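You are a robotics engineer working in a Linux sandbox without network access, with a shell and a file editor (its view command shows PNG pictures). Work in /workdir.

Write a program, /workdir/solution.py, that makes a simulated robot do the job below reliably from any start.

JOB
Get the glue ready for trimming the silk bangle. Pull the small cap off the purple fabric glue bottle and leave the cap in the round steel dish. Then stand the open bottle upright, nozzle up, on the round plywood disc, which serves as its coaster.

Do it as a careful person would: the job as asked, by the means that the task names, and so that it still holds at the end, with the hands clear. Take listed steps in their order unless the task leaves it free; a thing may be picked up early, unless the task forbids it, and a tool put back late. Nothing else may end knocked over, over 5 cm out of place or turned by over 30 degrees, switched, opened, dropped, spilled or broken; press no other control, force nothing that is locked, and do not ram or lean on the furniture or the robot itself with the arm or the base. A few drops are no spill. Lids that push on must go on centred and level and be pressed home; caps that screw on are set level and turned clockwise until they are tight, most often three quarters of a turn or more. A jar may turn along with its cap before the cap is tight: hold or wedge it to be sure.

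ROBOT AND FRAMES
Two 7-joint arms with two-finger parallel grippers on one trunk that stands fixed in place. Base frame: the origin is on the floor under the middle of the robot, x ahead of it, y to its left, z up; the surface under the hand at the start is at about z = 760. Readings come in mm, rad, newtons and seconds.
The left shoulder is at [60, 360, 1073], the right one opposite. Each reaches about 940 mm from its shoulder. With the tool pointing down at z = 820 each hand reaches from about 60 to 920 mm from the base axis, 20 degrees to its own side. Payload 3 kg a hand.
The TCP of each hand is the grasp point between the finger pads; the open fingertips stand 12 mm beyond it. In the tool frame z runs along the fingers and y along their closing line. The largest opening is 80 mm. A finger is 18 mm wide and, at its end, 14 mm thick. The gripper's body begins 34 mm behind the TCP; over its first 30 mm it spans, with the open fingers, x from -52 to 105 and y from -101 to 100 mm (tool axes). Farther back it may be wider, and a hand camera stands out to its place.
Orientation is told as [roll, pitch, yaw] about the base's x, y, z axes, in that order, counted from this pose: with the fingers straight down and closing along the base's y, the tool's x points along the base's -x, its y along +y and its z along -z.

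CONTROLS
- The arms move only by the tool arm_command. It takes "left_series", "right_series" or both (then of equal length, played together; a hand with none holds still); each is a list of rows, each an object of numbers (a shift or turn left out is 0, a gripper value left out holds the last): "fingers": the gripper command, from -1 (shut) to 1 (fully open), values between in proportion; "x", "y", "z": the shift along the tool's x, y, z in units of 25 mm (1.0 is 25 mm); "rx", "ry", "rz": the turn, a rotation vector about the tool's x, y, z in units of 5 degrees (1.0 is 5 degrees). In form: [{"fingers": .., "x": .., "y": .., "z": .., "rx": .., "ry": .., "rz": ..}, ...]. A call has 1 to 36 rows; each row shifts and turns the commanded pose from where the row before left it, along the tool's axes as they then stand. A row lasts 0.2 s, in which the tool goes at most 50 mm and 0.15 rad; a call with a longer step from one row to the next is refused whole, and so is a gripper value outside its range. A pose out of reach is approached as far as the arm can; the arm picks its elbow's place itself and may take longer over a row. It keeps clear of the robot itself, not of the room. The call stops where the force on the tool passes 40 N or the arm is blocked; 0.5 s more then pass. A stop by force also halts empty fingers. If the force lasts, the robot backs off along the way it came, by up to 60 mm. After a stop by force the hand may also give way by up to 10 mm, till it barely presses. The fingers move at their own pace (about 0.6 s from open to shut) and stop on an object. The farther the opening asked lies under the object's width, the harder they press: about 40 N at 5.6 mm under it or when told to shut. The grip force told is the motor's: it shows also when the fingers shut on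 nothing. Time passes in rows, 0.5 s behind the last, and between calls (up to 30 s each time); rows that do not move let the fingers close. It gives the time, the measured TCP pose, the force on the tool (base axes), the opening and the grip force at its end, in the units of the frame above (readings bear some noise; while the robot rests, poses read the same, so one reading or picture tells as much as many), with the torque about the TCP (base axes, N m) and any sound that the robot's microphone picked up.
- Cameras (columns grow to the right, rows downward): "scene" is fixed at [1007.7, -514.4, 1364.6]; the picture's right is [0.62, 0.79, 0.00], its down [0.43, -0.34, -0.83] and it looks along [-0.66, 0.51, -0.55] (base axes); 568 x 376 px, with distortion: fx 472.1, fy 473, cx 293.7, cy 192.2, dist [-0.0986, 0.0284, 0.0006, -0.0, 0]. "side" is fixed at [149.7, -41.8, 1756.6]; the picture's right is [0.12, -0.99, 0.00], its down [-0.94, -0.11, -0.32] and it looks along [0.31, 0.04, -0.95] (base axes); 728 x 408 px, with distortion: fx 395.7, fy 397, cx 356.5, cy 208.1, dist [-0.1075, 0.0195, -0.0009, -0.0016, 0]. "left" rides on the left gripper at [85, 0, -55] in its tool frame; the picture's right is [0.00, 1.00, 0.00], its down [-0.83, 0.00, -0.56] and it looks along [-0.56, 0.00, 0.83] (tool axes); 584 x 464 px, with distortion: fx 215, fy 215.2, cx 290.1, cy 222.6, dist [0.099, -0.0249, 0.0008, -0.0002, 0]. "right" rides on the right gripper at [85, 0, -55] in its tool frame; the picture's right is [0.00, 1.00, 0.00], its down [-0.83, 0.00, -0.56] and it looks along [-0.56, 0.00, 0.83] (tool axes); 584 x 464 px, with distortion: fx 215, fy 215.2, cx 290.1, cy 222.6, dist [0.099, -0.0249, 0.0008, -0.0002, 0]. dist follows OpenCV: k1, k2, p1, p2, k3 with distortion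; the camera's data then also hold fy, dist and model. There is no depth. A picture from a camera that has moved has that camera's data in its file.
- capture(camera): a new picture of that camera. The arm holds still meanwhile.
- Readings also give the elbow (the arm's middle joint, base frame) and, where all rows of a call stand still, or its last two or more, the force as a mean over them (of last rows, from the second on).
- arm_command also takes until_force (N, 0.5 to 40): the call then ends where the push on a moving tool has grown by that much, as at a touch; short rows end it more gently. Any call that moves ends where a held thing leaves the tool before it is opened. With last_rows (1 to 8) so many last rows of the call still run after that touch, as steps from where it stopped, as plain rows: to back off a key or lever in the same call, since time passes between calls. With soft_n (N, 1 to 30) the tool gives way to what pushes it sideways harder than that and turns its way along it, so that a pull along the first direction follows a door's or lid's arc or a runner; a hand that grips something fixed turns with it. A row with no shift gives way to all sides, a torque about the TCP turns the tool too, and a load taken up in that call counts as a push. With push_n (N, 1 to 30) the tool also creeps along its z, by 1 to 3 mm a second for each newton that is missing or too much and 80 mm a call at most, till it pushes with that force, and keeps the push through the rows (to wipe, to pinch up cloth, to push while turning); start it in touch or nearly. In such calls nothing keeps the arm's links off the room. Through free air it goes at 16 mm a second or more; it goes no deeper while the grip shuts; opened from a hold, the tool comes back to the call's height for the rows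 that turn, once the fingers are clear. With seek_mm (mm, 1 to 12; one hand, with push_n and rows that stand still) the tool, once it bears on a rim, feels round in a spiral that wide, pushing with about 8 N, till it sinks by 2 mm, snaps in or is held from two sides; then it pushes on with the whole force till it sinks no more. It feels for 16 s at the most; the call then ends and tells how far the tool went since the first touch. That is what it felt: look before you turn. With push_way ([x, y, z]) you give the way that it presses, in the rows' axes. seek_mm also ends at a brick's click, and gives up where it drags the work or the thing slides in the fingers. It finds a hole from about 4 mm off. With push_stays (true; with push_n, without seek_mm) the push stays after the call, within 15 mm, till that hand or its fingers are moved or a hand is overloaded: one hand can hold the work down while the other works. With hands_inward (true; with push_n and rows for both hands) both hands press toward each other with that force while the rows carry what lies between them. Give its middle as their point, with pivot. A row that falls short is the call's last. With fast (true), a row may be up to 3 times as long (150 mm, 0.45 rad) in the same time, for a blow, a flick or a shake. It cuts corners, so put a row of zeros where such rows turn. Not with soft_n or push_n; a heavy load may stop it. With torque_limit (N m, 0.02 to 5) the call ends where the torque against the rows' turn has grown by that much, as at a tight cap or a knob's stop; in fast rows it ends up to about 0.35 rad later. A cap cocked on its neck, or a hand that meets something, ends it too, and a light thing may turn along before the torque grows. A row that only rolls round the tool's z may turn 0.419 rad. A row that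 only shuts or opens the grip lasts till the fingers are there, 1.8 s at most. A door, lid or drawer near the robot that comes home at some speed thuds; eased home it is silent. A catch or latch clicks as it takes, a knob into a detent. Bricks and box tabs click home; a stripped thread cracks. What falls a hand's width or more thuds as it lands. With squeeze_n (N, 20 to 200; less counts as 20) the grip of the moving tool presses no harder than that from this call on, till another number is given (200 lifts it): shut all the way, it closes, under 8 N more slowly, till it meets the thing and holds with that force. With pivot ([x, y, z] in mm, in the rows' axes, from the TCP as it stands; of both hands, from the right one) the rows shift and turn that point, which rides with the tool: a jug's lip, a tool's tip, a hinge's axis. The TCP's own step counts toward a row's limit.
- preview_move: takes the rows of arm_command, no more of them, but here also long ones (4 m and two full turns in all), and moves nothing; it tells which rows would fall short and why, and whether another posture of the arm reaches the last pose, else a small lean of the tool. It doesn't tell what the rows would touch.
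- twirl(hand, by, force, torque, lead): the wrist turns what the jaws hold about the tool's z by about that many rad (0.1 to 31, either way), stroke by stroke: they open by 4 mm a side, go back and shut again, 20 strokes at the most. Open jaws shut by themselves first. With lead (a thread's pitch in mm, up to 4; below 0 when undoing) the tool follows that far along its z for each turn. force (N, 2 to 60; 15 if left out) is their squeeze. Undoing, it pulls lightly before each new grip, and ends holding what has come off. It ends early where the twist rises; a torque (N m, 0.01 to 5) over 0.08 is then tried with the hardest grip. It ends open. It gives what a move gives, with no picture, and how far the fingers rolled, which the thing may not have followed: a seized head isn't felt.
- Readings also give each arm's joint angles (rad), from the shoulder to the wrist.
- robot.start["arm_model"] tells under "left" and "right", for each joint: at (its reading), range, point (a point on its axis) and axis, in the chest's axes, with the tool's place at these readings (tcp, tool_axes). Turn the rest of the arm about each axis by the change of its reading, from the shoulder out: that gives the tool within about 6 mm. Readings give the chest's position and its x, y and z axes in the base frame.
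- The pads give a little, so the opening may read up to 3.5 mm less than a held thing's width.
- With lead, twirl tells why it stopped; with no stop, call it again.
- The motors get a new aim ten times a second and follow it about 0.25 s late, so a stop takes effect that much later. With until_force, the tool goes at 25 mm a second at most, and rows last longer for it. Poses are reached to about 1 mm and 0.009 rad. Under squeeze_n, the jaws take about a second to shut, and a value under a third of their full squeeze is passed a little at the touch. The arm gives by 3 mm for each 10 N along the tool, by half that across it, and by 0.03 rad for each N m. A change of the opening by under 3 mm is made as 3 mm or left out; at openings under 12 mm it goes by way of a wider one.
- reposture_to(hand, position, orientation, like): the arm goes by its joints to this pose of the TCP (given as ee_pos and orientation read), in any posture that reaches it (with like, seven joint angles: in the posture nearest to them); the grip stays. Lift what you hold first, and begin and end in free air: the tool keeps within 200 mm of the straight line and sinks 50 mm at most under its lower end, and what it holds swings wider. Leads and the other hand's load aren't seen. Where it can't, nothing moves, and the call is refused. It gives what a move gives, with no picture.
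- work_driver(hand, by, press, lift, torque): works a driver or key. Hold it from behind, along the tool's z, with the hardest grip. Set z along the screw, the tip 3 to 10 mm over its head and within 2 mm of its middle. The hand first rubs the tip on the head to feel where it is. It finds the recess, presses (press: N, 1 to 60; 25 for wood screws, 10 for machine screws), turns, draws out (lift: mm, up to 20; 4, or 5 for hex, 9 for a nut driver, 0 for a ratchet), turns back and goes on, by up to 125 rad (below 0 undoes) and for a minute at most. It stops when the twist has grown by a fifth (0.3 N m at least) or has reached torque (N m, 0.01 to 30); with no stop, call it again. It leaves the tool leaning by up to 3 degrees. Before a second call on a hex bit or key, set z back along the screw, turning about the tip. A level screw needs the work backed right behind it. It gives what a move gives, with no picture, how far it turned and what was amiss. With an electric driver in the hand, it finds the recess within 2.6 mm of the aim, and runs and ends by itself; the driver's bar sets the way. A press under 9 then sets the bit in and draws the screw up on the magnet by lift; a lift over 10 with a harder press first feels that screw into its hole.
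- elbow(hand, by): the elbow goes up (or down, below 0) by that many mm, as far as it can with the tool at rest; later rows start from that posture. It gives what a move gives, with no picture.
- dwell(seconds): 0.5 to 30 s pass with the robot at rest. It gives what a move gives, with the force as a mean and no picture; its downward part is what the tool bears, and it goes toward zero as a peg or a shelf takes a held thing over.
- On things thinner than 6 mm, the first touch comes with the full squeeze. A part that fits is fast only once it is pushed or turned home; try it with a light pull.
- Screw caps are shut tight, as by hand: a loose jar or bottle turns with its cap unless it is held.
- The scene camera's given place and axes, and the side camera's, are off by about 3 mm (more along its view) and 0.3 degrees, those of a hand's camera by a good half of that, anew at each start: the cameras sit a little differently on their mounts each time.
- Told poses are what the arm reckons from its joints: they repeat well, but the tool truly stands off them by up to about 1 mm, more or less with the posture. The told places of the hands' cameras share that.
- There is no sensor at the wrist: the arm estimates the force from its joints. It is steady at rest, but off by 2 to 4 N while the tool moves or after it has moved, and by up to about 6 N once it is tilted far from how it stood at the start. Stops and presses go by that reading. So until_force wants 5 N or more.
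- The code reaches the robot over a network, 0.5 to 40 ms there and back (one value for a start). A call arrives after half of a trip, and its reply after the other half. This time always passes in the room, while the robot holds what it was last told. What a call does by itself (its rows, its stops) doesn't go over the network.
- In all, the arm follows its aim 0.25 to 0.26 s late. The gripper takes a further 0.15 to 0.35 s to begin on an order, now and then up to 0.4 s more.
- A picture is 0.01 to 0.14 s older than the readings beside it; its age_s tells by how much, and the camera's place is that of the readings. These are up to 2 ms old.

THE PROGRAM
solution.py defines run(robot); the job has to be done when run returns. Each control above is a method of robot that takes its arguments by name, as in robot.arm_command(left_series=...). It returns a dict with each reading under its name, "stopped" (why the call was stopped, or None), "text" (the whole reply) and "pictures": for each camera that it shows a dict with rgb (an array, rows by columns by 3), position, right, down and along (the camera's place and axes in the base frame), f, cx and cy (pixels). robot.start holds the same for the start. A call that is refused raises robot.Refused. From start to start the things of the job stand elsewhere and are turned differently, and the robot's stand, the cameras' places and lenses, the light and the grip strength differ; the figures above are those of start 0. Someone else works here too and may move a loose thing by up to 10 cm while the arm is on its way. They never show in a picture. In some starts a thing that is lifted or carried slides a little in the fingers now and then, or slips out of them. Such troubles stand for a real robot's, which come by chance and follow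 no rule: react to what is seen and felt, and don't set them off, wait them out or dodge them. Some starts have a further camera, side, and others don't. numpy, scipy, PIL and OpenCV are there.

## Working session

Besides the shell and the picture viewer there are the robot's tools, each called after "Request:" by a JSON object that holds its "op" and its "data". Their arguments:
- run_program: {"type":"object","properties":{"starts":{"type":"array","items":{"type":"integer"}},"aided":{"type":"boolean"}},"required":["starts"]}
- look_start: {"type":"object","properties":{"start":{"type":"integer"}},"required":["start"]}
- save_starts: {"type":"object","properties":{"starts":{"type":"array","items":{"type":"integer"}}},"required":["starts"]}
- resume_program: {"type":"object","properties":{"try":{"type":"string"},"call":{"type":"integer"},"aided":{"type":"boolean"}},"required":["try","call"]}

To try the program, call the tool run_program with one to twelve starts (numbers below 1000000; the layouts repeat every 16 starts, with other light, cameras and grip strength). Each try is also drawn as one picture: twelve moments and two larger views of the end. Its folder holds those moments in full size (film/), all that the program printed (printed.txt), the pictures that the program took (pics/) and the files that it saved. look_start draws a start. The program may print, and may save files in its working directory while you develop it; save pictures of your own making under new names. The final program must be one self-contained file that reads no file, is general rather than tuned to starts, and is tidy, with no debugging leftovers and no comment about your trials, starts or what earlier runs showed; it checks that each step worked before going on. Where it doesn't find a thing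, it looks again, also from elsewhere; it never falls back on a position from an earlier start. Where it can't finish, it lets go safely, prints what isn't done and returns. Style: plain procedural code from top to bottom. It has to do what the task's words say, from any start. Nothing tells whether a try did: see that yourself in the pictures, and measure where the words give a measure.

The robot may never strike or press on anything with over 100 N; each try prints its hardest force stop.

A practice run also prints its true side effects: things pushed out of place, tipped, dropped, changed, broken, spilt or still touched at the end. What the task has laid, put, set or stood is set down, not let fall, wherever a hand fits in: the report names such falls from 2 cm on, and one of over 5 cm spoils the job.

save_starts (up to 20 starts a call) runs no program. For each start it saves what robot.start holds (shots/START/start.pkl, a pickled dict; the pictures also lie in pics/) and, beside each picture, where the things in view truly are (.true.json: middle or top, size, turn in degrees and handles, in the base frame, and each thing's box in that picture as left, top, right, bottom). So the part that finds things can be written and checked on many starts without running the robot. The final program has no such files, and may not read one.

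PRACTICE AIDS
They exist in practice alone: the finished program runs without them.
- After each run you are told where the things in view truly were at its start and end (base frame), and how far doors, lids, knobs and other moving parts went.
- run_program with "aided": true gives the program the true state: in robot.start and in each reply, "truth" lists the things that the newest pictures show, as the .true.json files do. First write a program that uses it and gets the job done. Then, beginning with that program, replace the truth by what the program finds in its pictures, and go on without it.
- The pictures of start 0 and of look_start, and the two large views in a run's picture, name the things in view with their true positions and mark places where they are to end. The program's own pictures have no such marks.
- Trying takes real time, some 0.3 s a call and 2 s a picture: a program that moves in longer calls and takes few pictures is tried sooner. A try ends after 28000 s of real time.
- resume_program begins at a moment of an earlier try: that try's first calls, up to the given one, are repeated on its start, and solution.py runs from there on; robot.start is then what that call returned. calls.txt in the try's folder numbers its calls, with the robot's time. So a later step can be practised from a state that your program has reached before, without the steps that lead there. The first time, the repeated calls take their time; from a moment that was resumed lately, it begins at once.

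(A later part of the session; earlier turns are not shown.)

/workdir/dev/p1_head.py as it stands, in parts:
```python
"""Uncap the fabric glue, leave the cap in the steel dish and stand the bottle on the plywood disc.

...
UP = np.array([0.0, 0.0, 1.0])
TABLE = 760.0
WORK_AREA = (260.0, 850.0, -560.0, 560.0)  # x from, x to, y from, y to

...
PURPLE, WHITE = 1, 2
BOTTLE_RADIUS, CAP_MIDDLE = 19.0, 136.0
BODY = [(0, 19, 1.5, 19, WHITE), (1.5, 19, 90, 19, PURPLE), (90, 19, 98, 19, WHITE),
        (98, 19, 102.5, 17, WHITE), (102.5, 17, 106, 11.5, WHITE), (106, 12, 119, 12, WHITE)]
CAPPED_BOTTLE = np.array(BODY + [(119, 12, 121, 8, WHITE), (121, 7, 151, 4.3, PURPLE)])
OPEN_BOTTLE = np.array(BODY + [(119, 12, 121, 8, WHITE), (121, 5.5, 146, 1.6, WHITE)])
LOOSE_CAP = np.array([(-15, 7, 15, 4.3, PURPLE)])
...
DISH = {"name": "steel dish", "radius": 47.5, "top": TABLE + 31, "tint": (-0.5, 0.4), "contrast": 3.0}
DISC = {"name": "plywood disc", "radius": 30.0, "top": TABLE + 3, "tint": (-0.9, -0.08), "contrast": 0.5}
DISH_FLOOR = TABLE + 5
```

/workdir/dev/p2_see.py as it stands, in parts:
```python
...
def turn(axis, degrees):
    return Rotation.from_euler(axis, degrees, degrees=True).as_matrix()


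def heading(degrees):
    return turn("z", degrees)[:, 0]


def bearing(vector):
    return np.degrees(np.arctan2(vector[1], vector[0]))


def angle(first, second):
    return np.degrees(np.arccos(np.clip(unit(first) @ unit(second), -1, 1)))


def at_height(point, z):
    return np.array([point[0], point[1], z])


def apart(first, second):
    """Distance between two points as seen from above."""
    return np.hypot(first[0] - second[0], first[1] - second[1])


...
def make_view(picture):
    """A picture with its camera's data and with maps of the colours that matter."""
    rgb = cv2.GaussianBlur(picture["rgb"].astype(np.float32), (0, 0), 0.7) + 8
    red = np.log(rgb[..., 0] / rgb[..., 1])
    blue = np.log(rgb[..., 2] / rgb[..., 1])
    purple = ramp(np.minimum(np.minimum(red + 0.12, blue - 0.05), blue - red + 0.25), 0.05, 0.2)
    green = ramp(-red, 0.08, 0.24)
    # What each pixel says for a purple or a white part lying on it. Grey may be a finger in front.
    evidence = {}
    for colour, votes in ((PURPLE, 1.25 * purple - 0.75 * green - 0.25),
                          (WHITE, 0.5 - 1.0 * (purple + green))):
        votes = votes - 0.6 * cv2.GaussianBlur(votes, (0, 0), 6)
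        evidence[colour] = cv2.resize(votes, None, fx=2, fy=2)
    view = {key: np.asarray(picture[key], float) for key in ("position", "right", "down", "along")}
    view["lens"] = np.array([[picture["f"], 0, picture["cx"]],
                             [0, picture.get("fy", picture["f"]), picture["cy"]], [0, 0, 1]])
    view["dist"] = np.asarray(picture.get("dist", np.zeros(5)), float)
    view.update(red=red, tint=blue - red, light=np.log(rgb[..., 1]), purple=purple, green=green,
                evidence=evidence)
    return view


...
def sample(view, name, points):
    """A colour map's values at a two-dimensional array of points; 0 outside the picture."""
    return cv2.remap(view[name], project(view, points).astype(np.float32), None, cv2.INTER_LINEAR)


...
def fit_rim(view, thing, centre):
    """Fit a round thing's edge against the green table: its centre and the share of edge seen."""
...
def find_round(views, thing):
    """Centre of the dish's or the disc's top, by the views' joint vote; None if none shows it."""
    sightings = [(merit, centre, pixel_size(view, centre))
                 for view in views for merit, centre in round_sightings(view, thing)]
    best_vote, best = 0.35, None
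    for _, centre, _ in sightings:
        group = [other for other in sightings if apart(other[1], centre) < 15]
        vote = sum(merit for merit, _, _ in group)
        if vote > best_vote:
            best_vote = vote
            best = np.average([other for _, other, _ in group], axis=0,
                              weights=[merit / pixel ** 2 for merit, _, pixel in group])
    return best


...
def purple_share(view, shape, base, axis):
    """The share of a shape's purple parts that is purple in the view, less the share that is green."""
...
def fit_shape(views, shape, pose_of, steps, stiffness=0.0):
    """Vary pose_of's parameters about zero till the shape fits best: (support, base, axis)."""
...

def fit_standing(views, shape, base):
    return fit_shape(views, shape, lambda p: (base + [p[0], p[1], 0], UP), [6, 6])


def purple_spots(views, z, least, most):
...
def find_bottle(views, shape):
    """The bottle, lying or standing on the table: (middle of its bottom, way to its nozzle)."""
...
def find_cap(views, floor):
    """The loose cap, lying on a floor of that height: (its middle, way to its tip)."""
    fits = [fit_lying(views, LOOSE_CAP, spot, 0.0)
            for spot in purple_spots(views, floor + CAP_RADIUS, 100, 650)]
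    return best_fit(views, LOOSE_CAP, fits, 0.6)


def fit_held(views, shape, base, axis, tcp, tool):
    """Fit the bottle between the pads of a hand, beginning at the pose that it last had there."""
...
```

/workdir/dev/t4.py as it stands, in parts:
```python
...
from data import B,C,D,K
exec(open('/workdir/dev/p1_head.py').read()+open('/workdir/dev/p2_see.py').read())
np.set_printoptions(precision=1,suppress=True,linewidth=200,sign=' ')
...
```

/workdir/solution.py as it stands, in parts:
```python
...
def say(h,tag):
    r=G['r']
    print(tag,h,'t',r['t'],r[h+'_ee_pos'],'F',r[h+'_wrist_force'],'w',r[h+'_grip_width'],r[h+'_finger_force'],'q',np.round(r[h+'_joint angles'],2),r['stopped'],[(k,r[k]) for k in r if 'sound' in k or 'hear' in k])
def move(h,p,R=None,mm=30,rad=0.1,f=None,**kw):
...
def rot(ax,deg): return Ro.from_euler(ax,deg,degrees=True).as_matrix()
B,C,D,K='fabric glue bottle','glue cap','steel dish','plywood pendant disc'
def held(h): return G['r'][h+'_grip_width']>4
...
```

View /tmp/a.png

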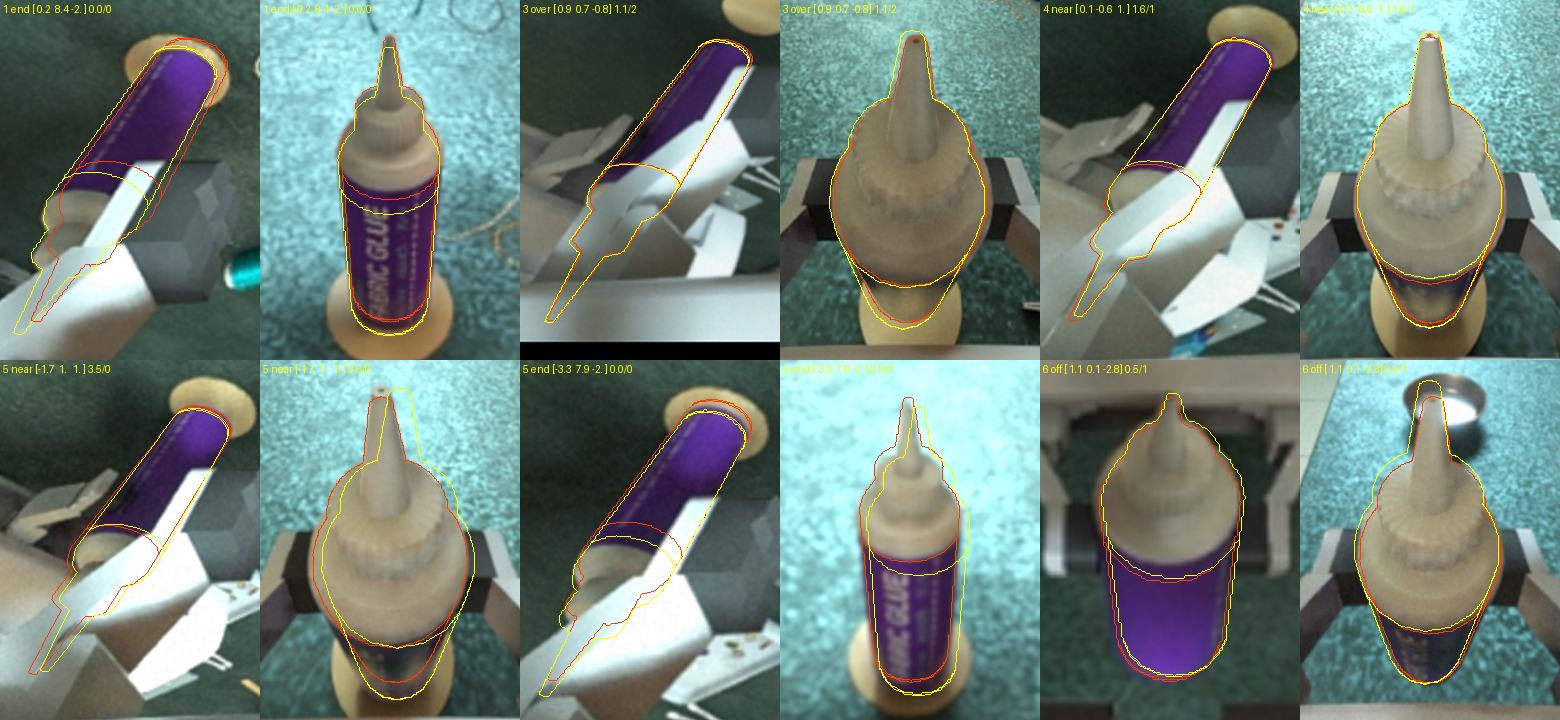

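```bash
cd /workdir; python3 - <<'EOF'
s=open('dev/p2_see.py').read()
a=s.index('    # What each pixel says'); b=s.index('    view = {key')
s=s[:a]+'''    # What each pixel says for a purple or a white part lying on it. Grey says nothing, as it may
    # be shade or a finger in front; taking off the local mean lets the edges decide.
    evidence = {}
    for colour, votes in ((PURPLE, purple - green), (WHITE, -purple - green)):
        votes = votes - 0.85 * cv2.GaussianBlur(votes, (0, 0), 6)
        evidence[colour] = cv2.resize(votes, None, fx=2, fy=2)
'''+s[b:]
s=s.replace('best_vote, best = 0.35, None','best_vote, best = 0.45, None')
s=s.replace('''def fit_standing(views, shape, base):
    return fit_shape(views, shape, lambda p: (base + [p[0], p[1], 0], UP), [6, 6])
''','''def fit_standing(views, shape, base):
    """Fit a shape standing upright near base."""
    return fit_shape(views, shape, lambda p: (base + [p[0], p[1], 0], UP), [6, 6])
''')
s+='''
def measure_room(views):
    """A grid over the table in front of the robot, and each point's distance from anything on it."""
    step = 5.0
    x, y = np.meshgrid(np.arange(*WORK_AREA[:2], step), np.arange(*WORK_AREA[2:], step))
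    grid = np.stack([x, y, np.full_like(x, TABLE)], axis=-1)
    green = np.max([cv2.blur(sample(view, "green", grid), (3, 3)) for view in views], axis=0)
    bare = np.pad((green > 0.4).astype(np.uint8), 1)
    return x, y, step * cv2.distanceTransform(bare, cv2.DIST_L2, 5)[1:-1, 1:-1]

'''
open('dev/p2_see.py','w').write(s)
h=open('dev/p1_head.py').read()
h=h.replace('(260.0, 850.0, -560.0, 560.0)','(260.0, 850.0, -520.0, 520.0)').replace('(1.5, 19, 90, 19, PURPLE), (90, 19, 98','(1.5, 19, 92, 19, PURPLE), (92, 19, 98')
h+='''# A hand's attitude is (yaw, pitch) in degrees, as its orientation reads, with no roll.
TOOL_DOWN = np.diag([-1.0, 1.0, -1.0])
LEAST_YAW = {"left": -200.0, "right": -110.0}  # yaws count on from here, as the wrist can turn
SIDEWAYS_YAW = -90.0      # the right hand with the upright bottle points to the left
CAP_ATTITUDE = (90.0, 65.0)
WATCH_ATTITUDE = (-65.0, -30.0)
TRAVEL_HEIGHT = 1010.0    # a hand up here clears the standing bottle
CARRY_HEIGHT = TABLE + 50  # the bottle's bottom up here clears the dish
GRIP_HEIGHT = 79.0        # from the bottle's bottom to the pads
GRIP_SLANT = 12.0         # leaning toward the nozzle keeps the wrist off the table when upright
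SQUEEZE = 40.0
WIDTHS = {"left": (6.0, 17.0), "right": (32.0, 43.0)}  # openings on the cap and on the bottle

readings = {}  # the robot's latest readings
known = {}     # what has been seen and done so far


class Trouble(Exception):
    """A step didn't go as planned; the job goes on from what the robot sees next."""


class NotFound(Exception):
    """A thing wasn't seen from anywhere."""

'''
open('dev/p1_head.py','w').write(h)
EOF
cat > dev/p3_move.py <<'EOF'

# ---------------------------------------------------------------- moving the hands

def tool_axes(yaw, pitch, roll=0.0):
    return turn("xyz", [roll, pitch, yaw]) @ TOOL_DOWN


def position_of(hand):
    return np.array(readings[hand + "_ee_pos"], float)


def attitude_of(hand):
    """(yaw, pitch, roll) in degrees."""
    roll, pitch, yaw = np.degrees(readings[hand + "_orientation"])
    return np.array([(yaw - LEAST_YAW[hand]) % 360 + LEAST_YAW[hand], pitch, roll])


def tool_of(hand):
    return tool_axes(*attitude_of(hand))


def holds(hand):
    """Whether the left hand has the cap, or the right hand the bottle."""
    least, most = WIDTHS[hand]
    return least < readings[hand + "_grip_width"] < most and readings[hand + "_finger_force"] > 5


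def look(robot, *cameras):
    return [make_view(robot.capture(camera=camera)["pictures"][camera]) for camera in cameras]


def look_everywhere(robot):
    return look(robot, *robot.start["pictures"])


def command(robot, hand, rows, **options):
    """Play rows on one hand. Returns whether they ended at a touch that was asked for."""
    held = [side for side in WIDTHS if holds(side) and not (side == hand and "fingers" in rows[0])]
    readings.update(robot.arm_command(**{hand + "_series": rows}, **options))
    stop = readings["stopped"] or ""
    for side in held:
        if not holds(side):
            raise Trouble(f"the {side} hand lost what it held")
    if stop and "as much as was asked" not in stop:
        raise Trouble(stop)
    return bool(stop)


def move(robot, hand, position, attitude=None, step=30.0, **options):
    """Go in a straight line while turning evenly, and settle. Returns whether a touch ended it."""
    start, first = position_of(hand), attitude_of(hand)
    last = first if attitude is None else np.array([*attitude, 0.0])
    count = int(max(np.linalg.norm(position - start) / step, np.linalg.norm(last - first) / 6)) + 1
    tools = [tool_axes(*angles) for angles in np.linspace(first, last, count + 1)]
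    rows = []
    for before, after in zip(tools, tools[1:]):
        shift = before.T @ (position - start) / count / 25
        twist = Rotation.from_matrix(before.T @ after).as_rotvec(degrees=True) / 5
        rows.append(dict(zip(("x", "y", "z", "rx", "ry", "rz"), map(float, [*shift, *twist]))))
    rows += [{}, {}]
    for begin in range(0, len(rows), 36):
        if command(robot, hand, rows[begin:begin + 36], **options):
            return True
    miss = Rotation.from_matrix(tools[-1].T @ tool_of(hand)).magnitude()
    if np.linalg.norm(position - position_of(hand)) > 8 or miss > 0.08:
        raise Trouble(f"the {hand} hand fell short of its aim")
    return False


def open_to(robot, hand, width):
    if abs(readings[hand + "_grip_width"] - width) > 3 or holds(hand):
        command(robot, hand, [{"fingers": width / 40 - 1}, {}])


def shut(robot, hand):
    """Shut the fingers. Returns whether they got the thing."""
    command(robot, hand, [{"fingers": -1}, {}, {}], squeeze_n=SQUEEZE)
    return holds(hand)


def back_off(robot, hand, distance):
    move(robot, hand, position_of(hand) - distance * tool_of(hand)[:, 2], step=20)


def travel(robot, hand, position, attitude=(0.0, 0.0)):
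    """Go up, across and down, so that the hand passes over all that stands on the table."""
    if position_of(hand)[2] < TRAVEL_HEIGHT - 30:
        move(robot, hand, at_height(position_of(hand), TRAVEL_HEIGHT))
    move(robot, hand, at_height(position, max(position[2], TRAVEL_HEIGHT)), attitude, step=40)
    if position[2] < TRAVEL_HEIGHT:
        move(robot, hand, position, attitude)


def held_bottle():
    """The bottle in the right hand as last seen there: (middle of its bottom, way to its nozzle)."""
    base, axis = known["hold"]
    return position_of("right") + tool_of("right") @ base, tool_of("right") @ axis


def note_hold(base, axis):
    known["hold"] = tool_of("right").T @ (base - position_of("right")), tool_of("right").T @ axis


def grip_slant():
    """By how many degrees the right hand points down when the bottle in it is upright."""
    axis = known["hold"][1]
    return np.degrees(np.arctan2(-axis[2], axis[0]))


def carry(robot, bottom, **options):
    """Bring the held bottle's bottom to a point, as upright as a hand pointing down allows."""
    attitude = SIDEWAYS_YAW, 90 - max(grip_slant(), 6.0)
    position = bottom - tool_axes(*attitude) @ known["hold"][0]
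    return move(robot, "right", position, attitude, **options)


def make_way_for(robot, hand, point):
    """Take the other hand out to its own side if it is near where this one is to work."""
    if hand == "right":
        if position_of("left")[1] < min(point[1] + 320, 580) or position_of("left")[2] < 950:
            travel(robot, "left", np.array([450, np.clip(point[1] + 350, 350, 600), 1040]))
    elif holds("right"):
        if position_of("right")[1] > max(point[1] - 225, -430):
            carry(robot, np.array([position_of("right")[0], max(point[1] - 250, -450), CARRY_HEIGHT]))
    elif position_of("right")[1] > max(point[1] - 320, -530):
        travel(robot, "right", np.array([450, np.clip(point[1] - 350, -550, -250), 1040]))


def search(robot, hand, finder, around, name):
    """Look for a thing with all cameras, then with one hand's camera from places round a point."""
    found = finder(look_everywhere(robot))
    for ahead, aside in ((0, 0), (0, 200), (130, 0), (0, -200), (130, 300), (130, -300), (-90, 100)):
        if found is not None:
            return found
        inward = 1 if hand == "right" else -1
        station = np.array([np.clip(around[0] + ahead, 400, 700),
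                            inward * np.clip(inward * (around[1] + aside), -480, 220), TRAVEL_HEIGHT])
        make_way_for(robot, hand, station)
        travel(robot, hand, station)
        found = finder(look_everywhere(robot))
    if found is None:
        raise NotFound(f"the {name} is nowhere to be seen")
    return found

EOF
cat > dev/p4_job.py <<'EOF'

# ---------------------------------------------------------------- the bottle

def bottle_shape():
    return OPEN_BOTTLE if known["cap off"] else CAPPED_BOTTLE


def free_spot(wish):
    """A place on the table near the wished one, within both hands' reach, with room round it."""
    x, y, room = known["room"]
    for thing in (DISH, DISC):
        centre = known[thing["name"]]
        room = np.minimum(room, np.hypot(x - centre[0], y - centre[1]) - thing["radius"])
    score = np.minimum(room, 120) - 0.25 * np.hypot(x - wish[0], y - wish[1])
    score[(x < 440) | (x > 640) | (y < -280) | (y > 100)] = -np.inf
    best = np.unravel_index(score.argmax(), score.shape)
    return np.array([x[best], y[best], TABLE])


def bottle_grasp(base, axis, height):
    """Where and in what attitude the right hand takes the bottle, camera on the nozzle's side."""
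    if axis[2] > 0.7:
        return base + height * axis, (SIDEWAYS_YAW, 90 - GRIP_SLANT)
    yaw = (bearing(-axis) + 60) % 360 - 60
    if yaw > 210:  # beyond the wrist's range: take it the other way round, only to turn it
        return base + 55 * axis, (yaw - 180, 0.0)
    return base + height * axis, (yaw, -GRIP_SLANT)


def close_in_on_bottle(robot, base, axis, height):
    """Bring the right hand near the bottle, following it until two close looks agree."""
    near = False
    for _ in range(6):
        grasp, attitude = bottle_grasp(base, axis, height)
        stand_off = grasp - (65 if near else 130) * tool_axes(*attitude)[:, 2]
        make_way_for(robot, "right", grasp)
        (move if near else travel)(robot, "right", stand_off, attitude)
        found = find_bottle(look(robot, "right"), bottle_shape())
        if found is None:
            raise Trouble("the bottle is no longer where it was seen")
        shift, swing = np.linalg.norm(found[0] - base), angle(found[1], axis)
        base, axis = found
        known["bottle"] = base
        if near and shift < 5 and swing < 4:
            return base, axis
        near = shift < 20 and swing < 10 and abs(bottle_grasp(base, axis, height)[1][0] - attitude[0]) < 20
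    raise Trouble("the bottle doesn't lie still")


def pick_up_bottle(robot):
    """Find the bottle on the table, take it and lift it."""
    open_to(robot, "right", 80)
    base, axis = search(robot, "right", lambda views: find_bottle(views, bottle_shape()),
                        known["bottle"], "glue bottle")
    # If something was in the fingers' way before, try with a narrower hand at another place.
    height, width = ((GRIP_HEIGHT, 60), (GRIP_HEIGHT + 5, 50), (GRIP_HEIGHT - 12, 50))[known["misses"] % 3]
    base, axis = close_in_on_bottle(robot, base, axis, height)
    grasp, attitude = bottle_grasp(base, axis, height)
    way = tool_axes(*attitude)[:, 2]
    open_to(robot, "right", width)
    move(robot, "right", grasp - 45 * way, attitude)
    move(robot, "right", grasp, attitude, step=3, until_force=7)
    if np.linalg.norm(position_of("right") - grasp) > 7:
        known["misses"] += 1
        raise Trouble("something is in the way of the fingers")
    if not shut(robot, "right"):
        raise Trouble("the fingers missed the bottle")
    note_hold(base, axis)
    if known["hold"][1][0] < 0:
        turn_bottle_round(robot, attitude[0])
        return
    move(robot, "right", at_height(grasp, CARRY_HEIGHT + height + 5), attitude, step=15)
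    if attitude[0] > 30:
        move(robot, "right", position_of("right"), (0.0, attitude[1]))


def turn_bottle_round(robot, yaw):
    """Lay the bottle, held the wrong way round, on a free spot with its nozzle in a handier way."""
    spot = at_height(free_spot(position_of("right")), TABLE + BOTTLE_RADIUS)
    make_way_for(robot, "right", spot)
    move(robot, "right", position_of("right") + 50 * UP, step=15)
    move(robot, "right", spot + 50 * UP, (150.0, 0.0))
    move(robot, "right", spot + 12 * UP)
    move(robot, "right", spot - 2 * UP, step=2, until_force=6)
    known["bottle"] = spot
    open_to(robot, "right", 60)
    back_off(robot, "right", 100)


def hold_bottle(robot):
    """See to it that the right hand holds the bottle."""
    for _ in range(3):
        if not holds("right"):
            pick_up_bottle(robot)
    if not holds("right"):
        raise Trouble("the bottle isn't in the hand")


def check_hold(views):
    """Measure how the bottle sits in the right hand now. Returns how far it slid, at either end."""
    before = held_bottle()
    base, axis = fit_held(views, bottle_shape(), *before, position_of("right"), tool_of("right"))
    note_hold(base, axis)
    known["bottle"] = base
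    return max(np.linalg.norm(base + at * axis - before[0] - at * before[1]) for at in (0, CAP_MIDDLE))


def set_bottle_down(robot, point):
    """Lower the upright bottle on to a point until it touches, let go and draw back."""
    carry(robot, point + 10 * UP, step=10)
    for depth in (4, 8, 12):
        touched = carry(robot, point - depth * UP, step=1.5, until_force=6)
        if touched and held_bottle()[0][2] < point[2] + 5:
            break
    known["bottle"] = point
    open_to(robot, "right", 70)
    back_off(robot, "right", 50)
    move(robot, "right", position_of("right") - 50 * tool_of("right")[:, 2] + 40 * UP)


def regrip_if_askew(robot):
    """If the bottle has slid too far to work with, stand it on the table to take it anew."""
    base, axis = known["hold"]
    if not (-2 < grip_slant() < 24 and 62 < -base @ axis < 92):
        spot = free_spot(position_of("right"))
        make_way_for(robot, "right", spot)
        carry(robot, at_height(spot, CARRY_HEIGHT))
        set_bottle_down(robot, spot)
        raise Trouble("the bottle slid in the fingers and is taken anew")


# ---------------------------------------------------------------- step 1: pull the cap off

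def cap_is_on(view):
    base, axis = held_bottle()
    return purple_share(view, LOOSE_CAP, base + CAP_MIDDLE * axis, axis) > 0.2


def held_cap():
    base, axis = held_bottle()
    return base + CAP_MIDDLE * axis


def pull_cap_off(robot):
    hold_bottle(robot)
    spot = at_height(free_spot([530, min(0, known[DISH["name"]][1] - 250)]), CARRY_HEIGHT)
    make_way_for(robot, "right", spot)
    carry(robot, spot)
    known["cap"] = spot
    views = look(robot, "right")
    check_hold(views)
    if not cap_is_on(views[0]):
        known["cap off"] = True
        return
    regrip_if_askew(robot)
    way = tool_axes(*CAP_ATTITUDE)[:, 2]
    move(robot, "left", held_cap() - 130 * way, CAP_ATTITUDE)
    check_hold(look(robot, "left", "right"))
    regrip_if_askew(robot)
    carry(robot, spot)
    open_to(robot, "left", 36)
    move(robot, "left", held_cap() - 50 * way, CAP_ATTITUDE)
    check_hold(look(robot, "left", "right"))
    move(robot, "left", held_cap() - 30 * way, CAP_ATTITUDE)
    move(robot, "left", held_cap(), CAP_ATTITUDE, step=4, until_force=8)
    if np.linalg.norm(held_cap() - position_of("left")) > 5 or not shut(robot, "left"):
        raise Trouble("the fingers missed the cap")
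    move(robot, "left", position_of("left") + 33 * held_bottle()[1], CAP_ATTITUDE, step=3)
    move(robot, "left", position_of("left") + [0, 120, 0], CAP_ATTITUDE, step=20)
    if cap_is_on(look(robot, "right")[0]):
        raise Trouble("the cap is still on the bottle")
    known["cap off"] = True


# ---------------------------------------------------------------- step 2: leave the cap in the dish

def find_loose_cap(views):
    """The cap in the dish or on the table: (its middle, way to its tip), or None."""
    dish = find_round(views, DISH)
    dish = known[DISH["name"]] = known[DISH["name"]] if dish is None else dish
    cap = find_cap(views, DISH_FLOOR)
    if cap is not None and apart(cap[0], dish) < DISH["radius"] - 10:
        return cap
    return find_cap(views, TABLE)


def pick_up_cap(robot):
    """Find the fallen cap and take it with the left hand."""
    open_to(robot, "left", 80)
    middle, axis = search(robot, "left", find_loose_cap, known["cap"], "cap")
    for _ in range(5):
        attitude = (bearing(axis) + 135) % 180 - 135, 0.0
        make_way_for(robot, "left", middle)
        (move if apart(position_of("left"), middle) < 40 else travel)(robot, "left", middle + 75 * UP, attitude)
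        found = find_loose_cap(look(robot, "left"))
        if found is None:
            raise Trouble("the cap is no longer where it was seen")
        still = apart(found[0], middle) < 3 and angle(found[1], axis) < 10
        middle, axis = found
        known["cap"] = middle
        if still:
            break
    open_to(robot, "left", 24)
    move(robot, "left", middle + 40 * UP, attitude)
    if move(robot, "left", middle + 8 * UP, attitude, step=2, until_force=6):
        back_off(robot, "left", 2)
    if not shut(robot, "left"):
        raise Trouble("the fingers missed the fallen cap")
    move(robot, "left", position_of("left") + 70 * UP, step=15)


def locate_dish(robot):
    """Hold the left hand low over the dish, following the dish until it is right below."""
    dish = known[DISH["name"]]
    close = False
    for _ in range(7):
        make_way_for(robot, "left", dish)
        known["cap"] = dish
        aim = dish + 30 * UP if close else dish + [70, 0, 90]
        move(robot, "left", aim, (0.0, 0.0))
        found = find_round(look(robot, "left"), DISH)
        if found is None and close:
            close = False
            continue
        if found is None:
            found = search(robot, "left", lambda views: find_round(views, DISH), dish, DISH["name"])
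        shift = apart(found, dish)
        if close and shift < 6:
            return dish
        dish = known[DISH["name"]] = found
        close = shift < 30
    raise Trouble("the dish doesn't stay in place")


def leave_cap_in_dish(robot):
    if not holds("left"):
        pick_up_cap(robot)
    dish = locate_dish(robot)
    move(robot, "left", at_height(dish, DISH_FLOOR + 32), (0.0, 0.0), step=4, until_force=7)
    if move(robot, "left", at_height(dish, DISH_FLOOR + 17), (0.0, 0.0), step=1.5, until_force=6):
        back_off(robot, "left", 2)
    if position_of("left")[2] > DISH_FLOOR + 27:
        back_off(robot, "left", 50)
        raise Trouble("the hand met something above the dish's floor")
    open_to(robot, "left", 22)
    back_off(robot, "left", 50)
    move(robot, "left", dish + [40, 0, 100], (0.0, 0.0))
    cap = search(robot, "left", find_loose_cap, dish, "cap")
    known["cap"] = cap[0]
    if apart(cap[0], known[DISH["name"]]) > DISH["radius"] - 10:
        raise Trouble("the cap isn't in the dish")
    known["cap in dish"] = True


# ---------------------------------------------------------------- step 3: stand the bottle on the disc

def disc_near(view, centre):
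    """The disc's centre if it is still near the given one, though the bottle hides part of it."""
    found, share = fit_rim(view, DISC, centre)
    return found if share > 0.4 and apart(found, centre) < 8 else None


def bring_bottle_over_disc(robot):
    """Hold the bottle just above the disc while the left hand watches. Returns the disc's centre."""
    disc = known[DISC["name"]]
    for _ in range(5):
        post = at_height(disc - 115 * heading(WATCH_ATTITUDE[0]), TABLE + 165)
        if position_of("left")[1] < max(disc[1], position_of("right")[1]) + 95:
            make_way_for(robot, "right", max(disc, position_of("right"), key=lambda point: point[1]))
        carry(robot, at_height(disc, CARRY_HEIGHT))
        open_to(robot, "left", 80)
        (move if apart(position_of("left"), post) < 60 else travel)(robot, "left", post, WATCH_ATTITUDE)
        views = look(robot, "left", "right")
        check_hold(views)
        regrip_if_askew(robot)
        found = find_round(views[:1], DISC)
        if found is None:
            found = search(robot, "left", lambda views: find_round(views, DISC), disc, DISC["name"])
        shift, disc = apart(found, disc), found
        known[DISC["name"]] = disc
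        if shift < 25 and apart(position_of("left"), post) < 10:
            carry(robot, disc + 15 * UP, step=10)
            views = look(robot, "left", "right")
            check_hold(views)
            if disc_near(views[0], disc) is not None:
                return disc
            carry(robot, at_height(disc, CARRY_HEIGHT))
    raise Trouble("the disc doesn't stay in place")


def stand_bottle_on_disc(robot):
    hold_bottle(robot)
    disc = bring_bottle_over_disc(robot)
    set_bottle_down(robot, disc)
    views = look(robot, "left", "right")
    _, base, axis = fit_standing(views, OPEN_BOTTLE, disc)
    seen = disc_near(views[0], disc)
    if purple_share(views[0], OPEN_BOTTLE, base, axis) < 0.5:
        raise Trouble("the bottle didn't stay standing")
    if seen is None or apart(base, seen) > DISC["radius"] - BOTTLE_RADIUS:
        raise Trouble("the bottle isn't wholly on the disc")
    known["bottle on disc"] = True


# ---------------------------------------------------------------- the job

def survey(robot):
    """Look over the table from above and note where the things are."""
    travel(robot, "left", np.array([450.0, 260.0, 1060.0]))
    travel(robot, "right", np.array([450.0, -160.0, 1060.0]))
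    views = look_everywhere(robot)
    known["room"] = measure_room(views)
    known["bottle"] = np.array([600.0, 0.0, TABLE])
    for thing in (DISH, DISC):
        centre = find_round(views, thing)
        if centre is None:
            centre = search(robot, "left", lambda views: find_round(views, thing),
                            known["bottle"] - [100, 0, 0], thing["name"])
        known[thing["name"]] = centre
    known["surveyed"] = True


def get_clear(robot):
    """Open the hands that hold nothing and draw them out from wherever they are."""
    readings.update(robot.dwell(seconds=1.5))
    if holds("left") and not known["cap off"]:
        if holds("right") and not cap_is_on(look(robot, "right")[0]):
            known["cap off"] = True
        else:
            open_to(robot, "left", 36)
    for hand in ("left", "right"):
        if not holds(hand) and position_of(hand)[2] < TRAVEL_HEIGHT - 10:
            open_to(robot, hand, max(readings[hand + "_grip_width"], 24 if hand == "left" else 60))
            back_off(robot, hand, 80)
    if holds("left") and attitude_of("left")[1] > 45 and apart(position_of("left"), position_of("right")) < 100:
        move(robot, "left", position_of("left") + 20 * UP, step=10)
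        back_off(robot, "left", 110)


def put_everything_down(robot):
    """Set whatever is still held on the table."""
    if holds("left"):
        spot = free_spot(position_of("left"))
        make_way_for(robot, "left", spot)
        travel(robot, "left", spot + 40 * UP)
        move(robot, "left", spot + 17 * UP, step=2, until_force=6)
        open_to(robot, "left", 30)
        back_off(robot, "left", 100)
    if holds("right"):
        spot = free_spot(position_of("right") - [0, 150, 0])
        make_way_for(robot, "right", spot)
        carry(robot, at_height(spot, CARRY_HEIGHT))
        set_bottle_down(robot, spot)


def withdraw(robot):
    """Put down what is held and lift both hands clear of the things."""
    for _ in range(3):
        try:
            put_everything_down(robot)
            for hand, outward in (("left", 60), ("right", -20)):
                move(robot, hand, at_height(position_of(hand), TRAVEL_HEIGHT) + [0, outward, 0])
            return
        except (Trouble, robot.Refused) as trouble:
            print("While withdrawing:", trouble)


STEPS = (("surveyed", survey, "find the things"),
         ("cap off", pull_cap_off, "pull the cap off the bottle"),
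         ("cap in dish", leave_cap_in_dish, "leave the cap in the steel dish"),
         ("bottle on disc", stand_bottle_on_disc, "stand the bottle on the plywood disc"))


def run(robot):
    readings.update(robot.start)
    known.clear()
    known.update({goal: False for goal, _, _ in STEPS}, misses=0)
    setbacks = 0
    for goal, step, _ in STEPS:
        troubled = False
        while not known[goal] and setbacks < 15:
            try:
                if troubled:
                    get_clear(robot)
                if not known[goal]:
                    step(robot)
            except (Trouble, robot.Refused) as trouble:
                print("Trying again:", trouble)
                troubled = True
                setbacks += 1
            except NotFound as reason:
                print("Giving up:", reason)
                break
        if not known[goal]:
            break
    withdraw(robot)
    undone = [words for goal, _, words in STEPS if not known[goal]]
    print("Not done: " + "; ".join(undone) if undone else "The job is done.")
EOF
cat > dev/dbg.py <<'EOF'


# ======== debug wrapper (logs only)
import pickle as _pk, sys as _sys
_run=run
_LOG=[]; _T={}; _F=[None]
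def _w(*a): print(*a,file=_F[0],flush=True)
def _who():
    f=_sys._getframe(2); n=[]
    while f and f.f_code.co_name!='run':
        if f.f_code.co_name not in('command','move','look','<listcomp>'): n.append(f.f_code.co_name)
        f=f.f_back
    return '<'.join(n[:2])
def _r(v): return np.round(np.asarray(v,float),0).astype(int).tolist()
class _Spy:
    def __init__(s,r): s.r=r; s.start=r.start; s.Refused=r.Refused; s.n=0
    def __getattr__(s,name):
        def call(**kw):
            if 'HOOK' in globals(): HOOK(s,name,kw,_who())
            out=getattr(s.r,name)(**kw); s.n+=1
            for t in out.get('truth',[]): _T[t['name']]=t
            if name=='capture':
                c=kw['camera']; _LOG.append((_who(),c,out,{k:v for k,v in readings.items() if k not in('pictures','truth')},dict(_T)))
                _w(s.n,'  pic',c,_who(),[(t['name'][-4:],_r(t['centre']),t['tilt']) for t in out.get('truth',[]) if t['name'] in('fabric glue bottle','glue cap','steel dish','plywood pendant disc')])
            elif name=='arm_command':
                h='left' if 'left_series' in kw else 'right'
                _w(s.n,out['t'],h[0].upper(),_who(),_r(out[h+'_ee_pos']),_r(np.degrees(out[h+'_orientation'])),'F',_r(out[h+'_wrist_force']),'w',out['left_grip_width'],out['right_grip_width'],'q',np.round(out[h+'_joint angles'],1).tolist(),out.get('heard',''),(out['stopped'] or '')[:110])
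            else: _w(s.n,name)
            return out
        return call
_note=note_hold
def note_hold(base,axis):
    _note(base,axis); b=_T.get('fabric glue bottle')
    _w('    hold h=%.1f slant=%.1f'%(-known['hold'][0]@known['hold'][1],grip_slant()),b and 'err %s tilt %.1f/%d'%(np.round(base+73*axis-b['centre'],1),angle(axis,UP),b['tilt']))
def run(robot):
    _F[0]=open('dbg.txt','w'); _LOG.clear(); _T.clear()
    try: _run(_Spy(robot))
    finally: _pk.dump(_LOG,open('log.pkl','wb'))
EOF
cat > dev/build.sh <<'EOF'
#!/bin/bash
cd /workdir; cat dev/p1_head.py dev/p2_see.py dev/p3_move.py dev/p4_job.py > solution.py
for f in "$@"; do cat dev/$f.py >> solution.py; done
python3 -c "import ast;ast.parse(open('solution.py').read())"
EOF
chmod +x dev/build.sh; dev/build.sh dbg; wc -l solution.py
```

```text
934 solution.py
```

Request:
{"op": "run_program", "data": {"starts": [0,1,7,8], "aided": true}}

```text
start 0: the program ran to its end; ended at 180 s after 147 calls; force stops 0; side effects: none; picture: runs/005_start0/film.png
truly, at the start (base frame, mm): fabric glue bottle middle [682.0, 53.0, 779.0], turned 94.0 degrees; steel dish middle [454.0, 283.0, 776.0], turned 175.0 degrees; plywood pendant disc middle [384.0, -287.0, 761.0], turned 149.0 degrees; oval stone middle [655.0, -293.0, 765.0], turned -83.0 degrees; round stone middle [671.0, -230.0, 765.0], turned 35.0 degrees; round stone middle [677.0, -243.0, 765.0], turned -14.0 degrees; oval stone middle [670.0, -279.0, 765.0], turned -11.0 degrees; round stone middle [682.0, -259.0, 765.0], turned 57.0 degrees; glue cap middle [619.0, 49.0, 779.0], turned 94.0 degrees; white stone strip middle [690.0, -230.0, 765.0], turned 59.0 degrees; blue stone strip middle [672.0, -309.0, 765.0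], turned -8.0 degrees; stone tray middle [685.0, -275.0, 767.0], turned -90.0 degrees; tweezer leg middle [673.0, -150.0, 764.0], turned to -0.0 degrees (shut 0.0, open 5.0); oval stone middle [686.0, -287.0, 765.0], turned -80.0 degrees; pearl bead chain middle [679.0, 174.0, 761.0]; tweezers middle [685.0, -144.0, 764.0], turned -2.0 degrees
truly, at the end (base frame, mm): fabric glue bottle middle [385.0, -293.0, 836.0], turned -17.0 degrees; steel dish middle [454.0, 283.0, 776.0], turned 175.0 degrees; plywood pendant disc middle [384.0, -287.0, 761.0], turned 149.0 degrees; oval stone middle [655.0, -293.0, 765.0], turned -83.0 degrees; blue stone strip middle [672.0, -309.0, 765.0], turned -8.0 degrees; oval stone middle [670.0, -279.0, 765.0], turned -11.0 degrees; oval stone middle [686.0, -287.0, 765.0], turned -80.0 degrees; stone tray middle [685.0, -275.0, 767.0], turned -90.0 degrees; round stone middle [682.0, -259.0, 765.0], turned 57.0 degrees; round stone middle [677.0, -243.0, 765.0], turned -14.0 degrees; round stone middle [671.0, -230.0, 765.0], turned 35.0 degrees; round stone middle [697.0, -278.0, 765.0], turned 70.0 degrees; tweezers middle [685.0, -144.0, 764.0], turned -2.0 degrees; tweezer leg middle [673.0, -150.0, 764.0], turned to -0.0 degrees (shut 0.0, open 5.0); white stone strip middle [690.0, -230.0, 765.0], turned 59.0 degrees; oval stone middle [704.0, -250.0, 765.0], turned 33.0 degrees
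truly, parts that move: tweezer leg turns from 0 (shut) to 5 (open) degrees: -0 at the start, -0 to -0 on the way, -0 at the end
Trying again: the left hand lost what it held
Trying again: the right hand lost what it held
Trying again: the right hand lost what it held
The job is done.

start 1: the program ran to its end; ended at 101 s after 72 calls; force stops 0; side effects: none; picture: runs/005_start1/film.png
truly, at the start (base frame, mm): fabric glue bottle middle [682.0, 53.0, 779.0], turned 94.0 degrees; steel dish middle [428.0, -33.0, 776.0], turned 27.0 degrees; plywood pendant disc middle [633.0, 124.0, 761.0], turned -91.0 degrees; pearl bead chain middle [679.0, 174.0, 761.0]; tweezer leg middle [673.0, -150.0, 764.0], turned to -0.0 degrees (shut 0.0, open 5.0); tweezers middle [685.0, -144.0, 764.0], turned -2.0 degrees; silk strand middle [636.0, 501.0, 761.0]; round stone middle [671.0, -230.0, 765.0], turned 35.0 degrees; round stone middle [677.0, -243.0, 765.0], turned -14.0 degrees; silk strand middle [700.0, 479.0, 761.0]; round stone middle [682.0, -259.0, 765.0], turned 57.0 degrees; oval stone middle [655.0, -293.0, 765.0], turned -83.0 degrees; oval stone middle [670.0, -279.0, 765.0], turned -11.0 degrees; oval stone middle [706.0, -230.0, 765.0], turned -57.0 degrees; glue cap middle [619.0, 49.0, 779.0], turned 94.0 degrees; peacock silk bangle middle [751.0, 192.0, 766.0], turned -90.0 degrees
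truly, at the end (base frame, mm): fabric glue bottle middle [635.0, 118.0, 836.0], turned -15.0 degrees; steel dish middle [428.0, -33.0, 776.0], turned 27.0 degrees; plywood pendant disc middle [633.0, 124.0, 761.0], turned -91.0 degrees; plastic bangle middle [735.0, -4.0, 766.0], turned -90.0 degrees; gold chain offcut middle [722.0, 263.0, 761.0], turned -90.0 degrees; silk thread spool middle [803.0, 30.0, 774.0], turned 166.0 degrees; tweezers middle [685.0, -144.0, 764.0], turned -2.0 degrees; pearl bead chain middle [679.0, 174.0, 761.0]; tweezer leg middle [673.0, -150.0, 764.0], turned to -0.0 degrees (shut 0.0, open 5.0); gold chain offcut middle [725.0, 227.0, 761.0], turned -90.0 degrees; gold ball chain middle [723.0, 151.0, 761.0]; peacock silk bangle middle [751.0, 192.0, 766.0], turned -90.0 degrees; silk thread spool middle [840.0, 51.0, 774.0], turned 165.0 degrees; glue cap middle [427.0, -36.0, 772.0], turned -85.0 degrees; teal thread end middle [837.0, 13.0, 761.0]; silk strand middle [636.0, 501.0, 761.0]
truly, parts that move: tweezer leg turns from 0 (shut) to 5 (open) degrees: -0 at the start, -0 to -0 on the way, -0 at the end
The job is done.

start 7: the program ran to its end; ended at 114 s after 88 calls; force stops 0; side effects: none; picture: runs/005_start7/film.png
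truly, at the start (base frame, mm): fabric glue bottle middle [632.0, 103.0, 779.0], turned 94.0 degrees; steel dish middle [412.0, 318.0, 776.0], turned 111.0 degrees; plywood pendant disc middle [465.0, 32.0, 761.0], turned 175.0 degrees; tweezer leg middle [623.0, -100.0, 764.0], turned to -0.0 degrees (shut 0.0, open 5.0); tweezers middle [635.0, -94.0, 764.0], turned -2.0 degrees; round stone middle [621.0, -180.0, 765.0], turned 35.0 degrees; round stone middle [627.0, -193.0, 765.0], turned -14.0 degrees; oval stone middle [656.0, -180.0, 765.0], turned -57.0 degrees; round stone middle [633.0, -209.0, 765.0], turned 57.0 degrees; oval stone middle [654.0, -200.0, 765.0], turned 33.0 degrees; round stone middle [667.0, -208.0, 765.0], turned -21.0 degrees; oval stone middle [620.0, -229.0, 765.0], turned -11.0 degrees; stone tray middle [635.0, -225.0, 767.0], turned -90.0 degrees; round stone middle [647.0, -228.0, 765.0], turned 70.0 degrees; pearl bead chain middle [629.0, 224.0, 761.0]; oval stone middle [606.0, -243.0, 765.0], turned -83.0 degrees
truly, at the end (base frame, mm): fabric glue bottle middle [466.0, 27.0, 836.0], turned -15.0 degrees; steel dish middle [412.0, 318.0, 776.0], turned 111.0 degrees; plywood pendant disc middle [465.0, 32.0, 761.0], turned 175.0 degrees; glue cap middle [413.0, 317.0, 772.0], turned -90.0 degrees; tweezers middle [635.0, -94.0, 764.0], turned -2.0 degrees; tweezer leg middle [623.0, -100.0, 764.0], turned to -0.0 degrees (shut 0.0, open 5.0); pearl bead chain middle [629.0, 224.0, 761.0]; stone tray middle [635.0, -225.0, 767.0], turned -90.0 degrees; plastic bangle middle [686.0, 46.0, 766.0], turned -90.0 degrees; gold ball chain middle [673.0, 201.0, 761.0]; peacock silk bangle middle [701.0, 242.0, 766.0],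 turned -90.0 degrees; green stone strip middle [731.0, 193.0, 761.0], turned -164.0 degrees; silk thread spool middle [753.0, 80.0, 774.0], turned 166.0 degrees; silver thread end middle [742.0, 153.0, 760.0]; silk thread spool middle [790.0, 101.0, 774.0], turned 165.0 degrees
truly, parts that move: tweezer leg turns from 0 (shut) to 5 (open) degrees: -0 at the start, -0 to -0 on the way, -0 at the end
Trying again: the right hand lost what it held
The job is done.

start 8: the program ran to its end; ended at 120 s after 91 calls; force stops 0; side effects: none; picture: runs/005_start8/film.png
truly, at the start (base frame, mm): fabric glue bottle middle [682.0, 103.0, 779.0], turned 94.0 degrees; steel dish middle [558.0, 292.0, 776.0], turned -148.0 degrees; plywood pendant disc middle [607.0, -31.0, 761.0], turned -18.0 degrees; round stone middle [671.0, -180.0, 765.0], turned 35.0 degrees; white stone strip middle [690.0, -180.0, 765.0], turned 59.0 degrees; round stone middle [677.0, -193.0, 765.0], turned -14.0 degrees; oval stone middle [706.0, -180.0, 765.0], turned -57.0 degrees; round stone middle [683.0, -209.0, 765.0], turned 57.0 degrees; oval stone middle [704.0, -200.0, 765.0], turned 33.0 degrees; red stone strip middle [722.0, -178.0, 765.0], turned -81.0 degrees; oval stone middle [670.0, -229.0, 765.0], turned -11.0 degrees; round stone middle [717.0, -208.0, 765.0], turned -21.0 degrees; round stone middle [697.0, -228.0, 765.0], turned 70.0 degrees; stone tray middle [685.0, -225.0, 767.0], turned -90.0 degrees; oval stone middle [686.0, -237.0, 765.0], turned -80.0 degrees; oval stone middle [656.0, -243.0, 765.0], turned -83.0 degrees
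truly, at the end (base frame, mm): fabric glue bottle middle [608.0, -34.0, 836.0], turned -15.0 degrees; steel dish middle [558.0, 292.0, 776.0], turned -148.0 degrees; plywood pendant disc middle [607.0, -31.0, 761.0], turned -18.0 degrees; round stone middle [671.0, -180.0, 765.0], turned 35.0 degrees; round stone middle [677.0, -193.0, 765.0], turned -14.0 degrees; tweezer leg middle [673.0, -99.0, 764.0], turned to -0.0 degrees (shut 0.0, open 5.0); tweezers middle [685.0, -94.0, 764.0], turned -2.0 degrees; round stone middle [683.0, -209.0, 765.0], turned 57.0 degrees; oval stone middle [670.0, -229.0, 765.0], turned -11.0 degrees; oval stone middle [706.0, -180.0, 765.0], turned -57.0 degrees; oval stone middle [656.0, -243.0, 765.0], turned -83.0 degrees; oval stone middle [704.0, -200.0, 765.0], turned 33.0 degrees; stone tray middle [685.0, -225.0, 767.0], turned -90.0 degrees; oval stone middle [686.0, -237.0, 765.0], turned -80.0 degrees; round stone middle [697.0, -228.0, 765.0], turned 70.0 degrees; round stone middle [717.0, -208.0, 765.0], turned -21.0 degrees
truly, parts that move: tweezer leg turns from 0 (shut) to 5 (open) degrees: -0 at the start, -0 to -0 on the way, -0 at the end
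Trying again: the right hand lost what it held
The job is done.
```

```bash
cd /workdir; ls; ls dev runs; cat dev/build.sh; wc -l dev/p*.py
```

```text
dev
pics
runs
shots
solution.py
start0
dev:
build.sh
data.py
dbg.py
kin.py
lib0.py
lib1.py
mont.py
ov.py
p1_head.py
p2_see.py
p3_move.py
p4_job.py
per0.py
t3.py
t4.py
tags.py

runs:
002_start2
003_start0
003_start1
003_start3
003_start4
003_start5
003_start6
005_start0
005_start1
005_start7
005_start8
#!/bin/bash
cd /workdir; cat dev/p1_head.py dev/p2_see.py dev/p3_move.py dev/p4_job.py > solution.py
for f in "$@"; do cat dev/$f.py >> solution.py; done
python3 -c "import ast;ast.parse(open('solution.py').read())"
   55 dev/p1_head.py
  299 dev/p2_see.py
  144 dev/p3_move.py
  398 dev/p4_job.py
   45 dev/per0.py
  941 total
```

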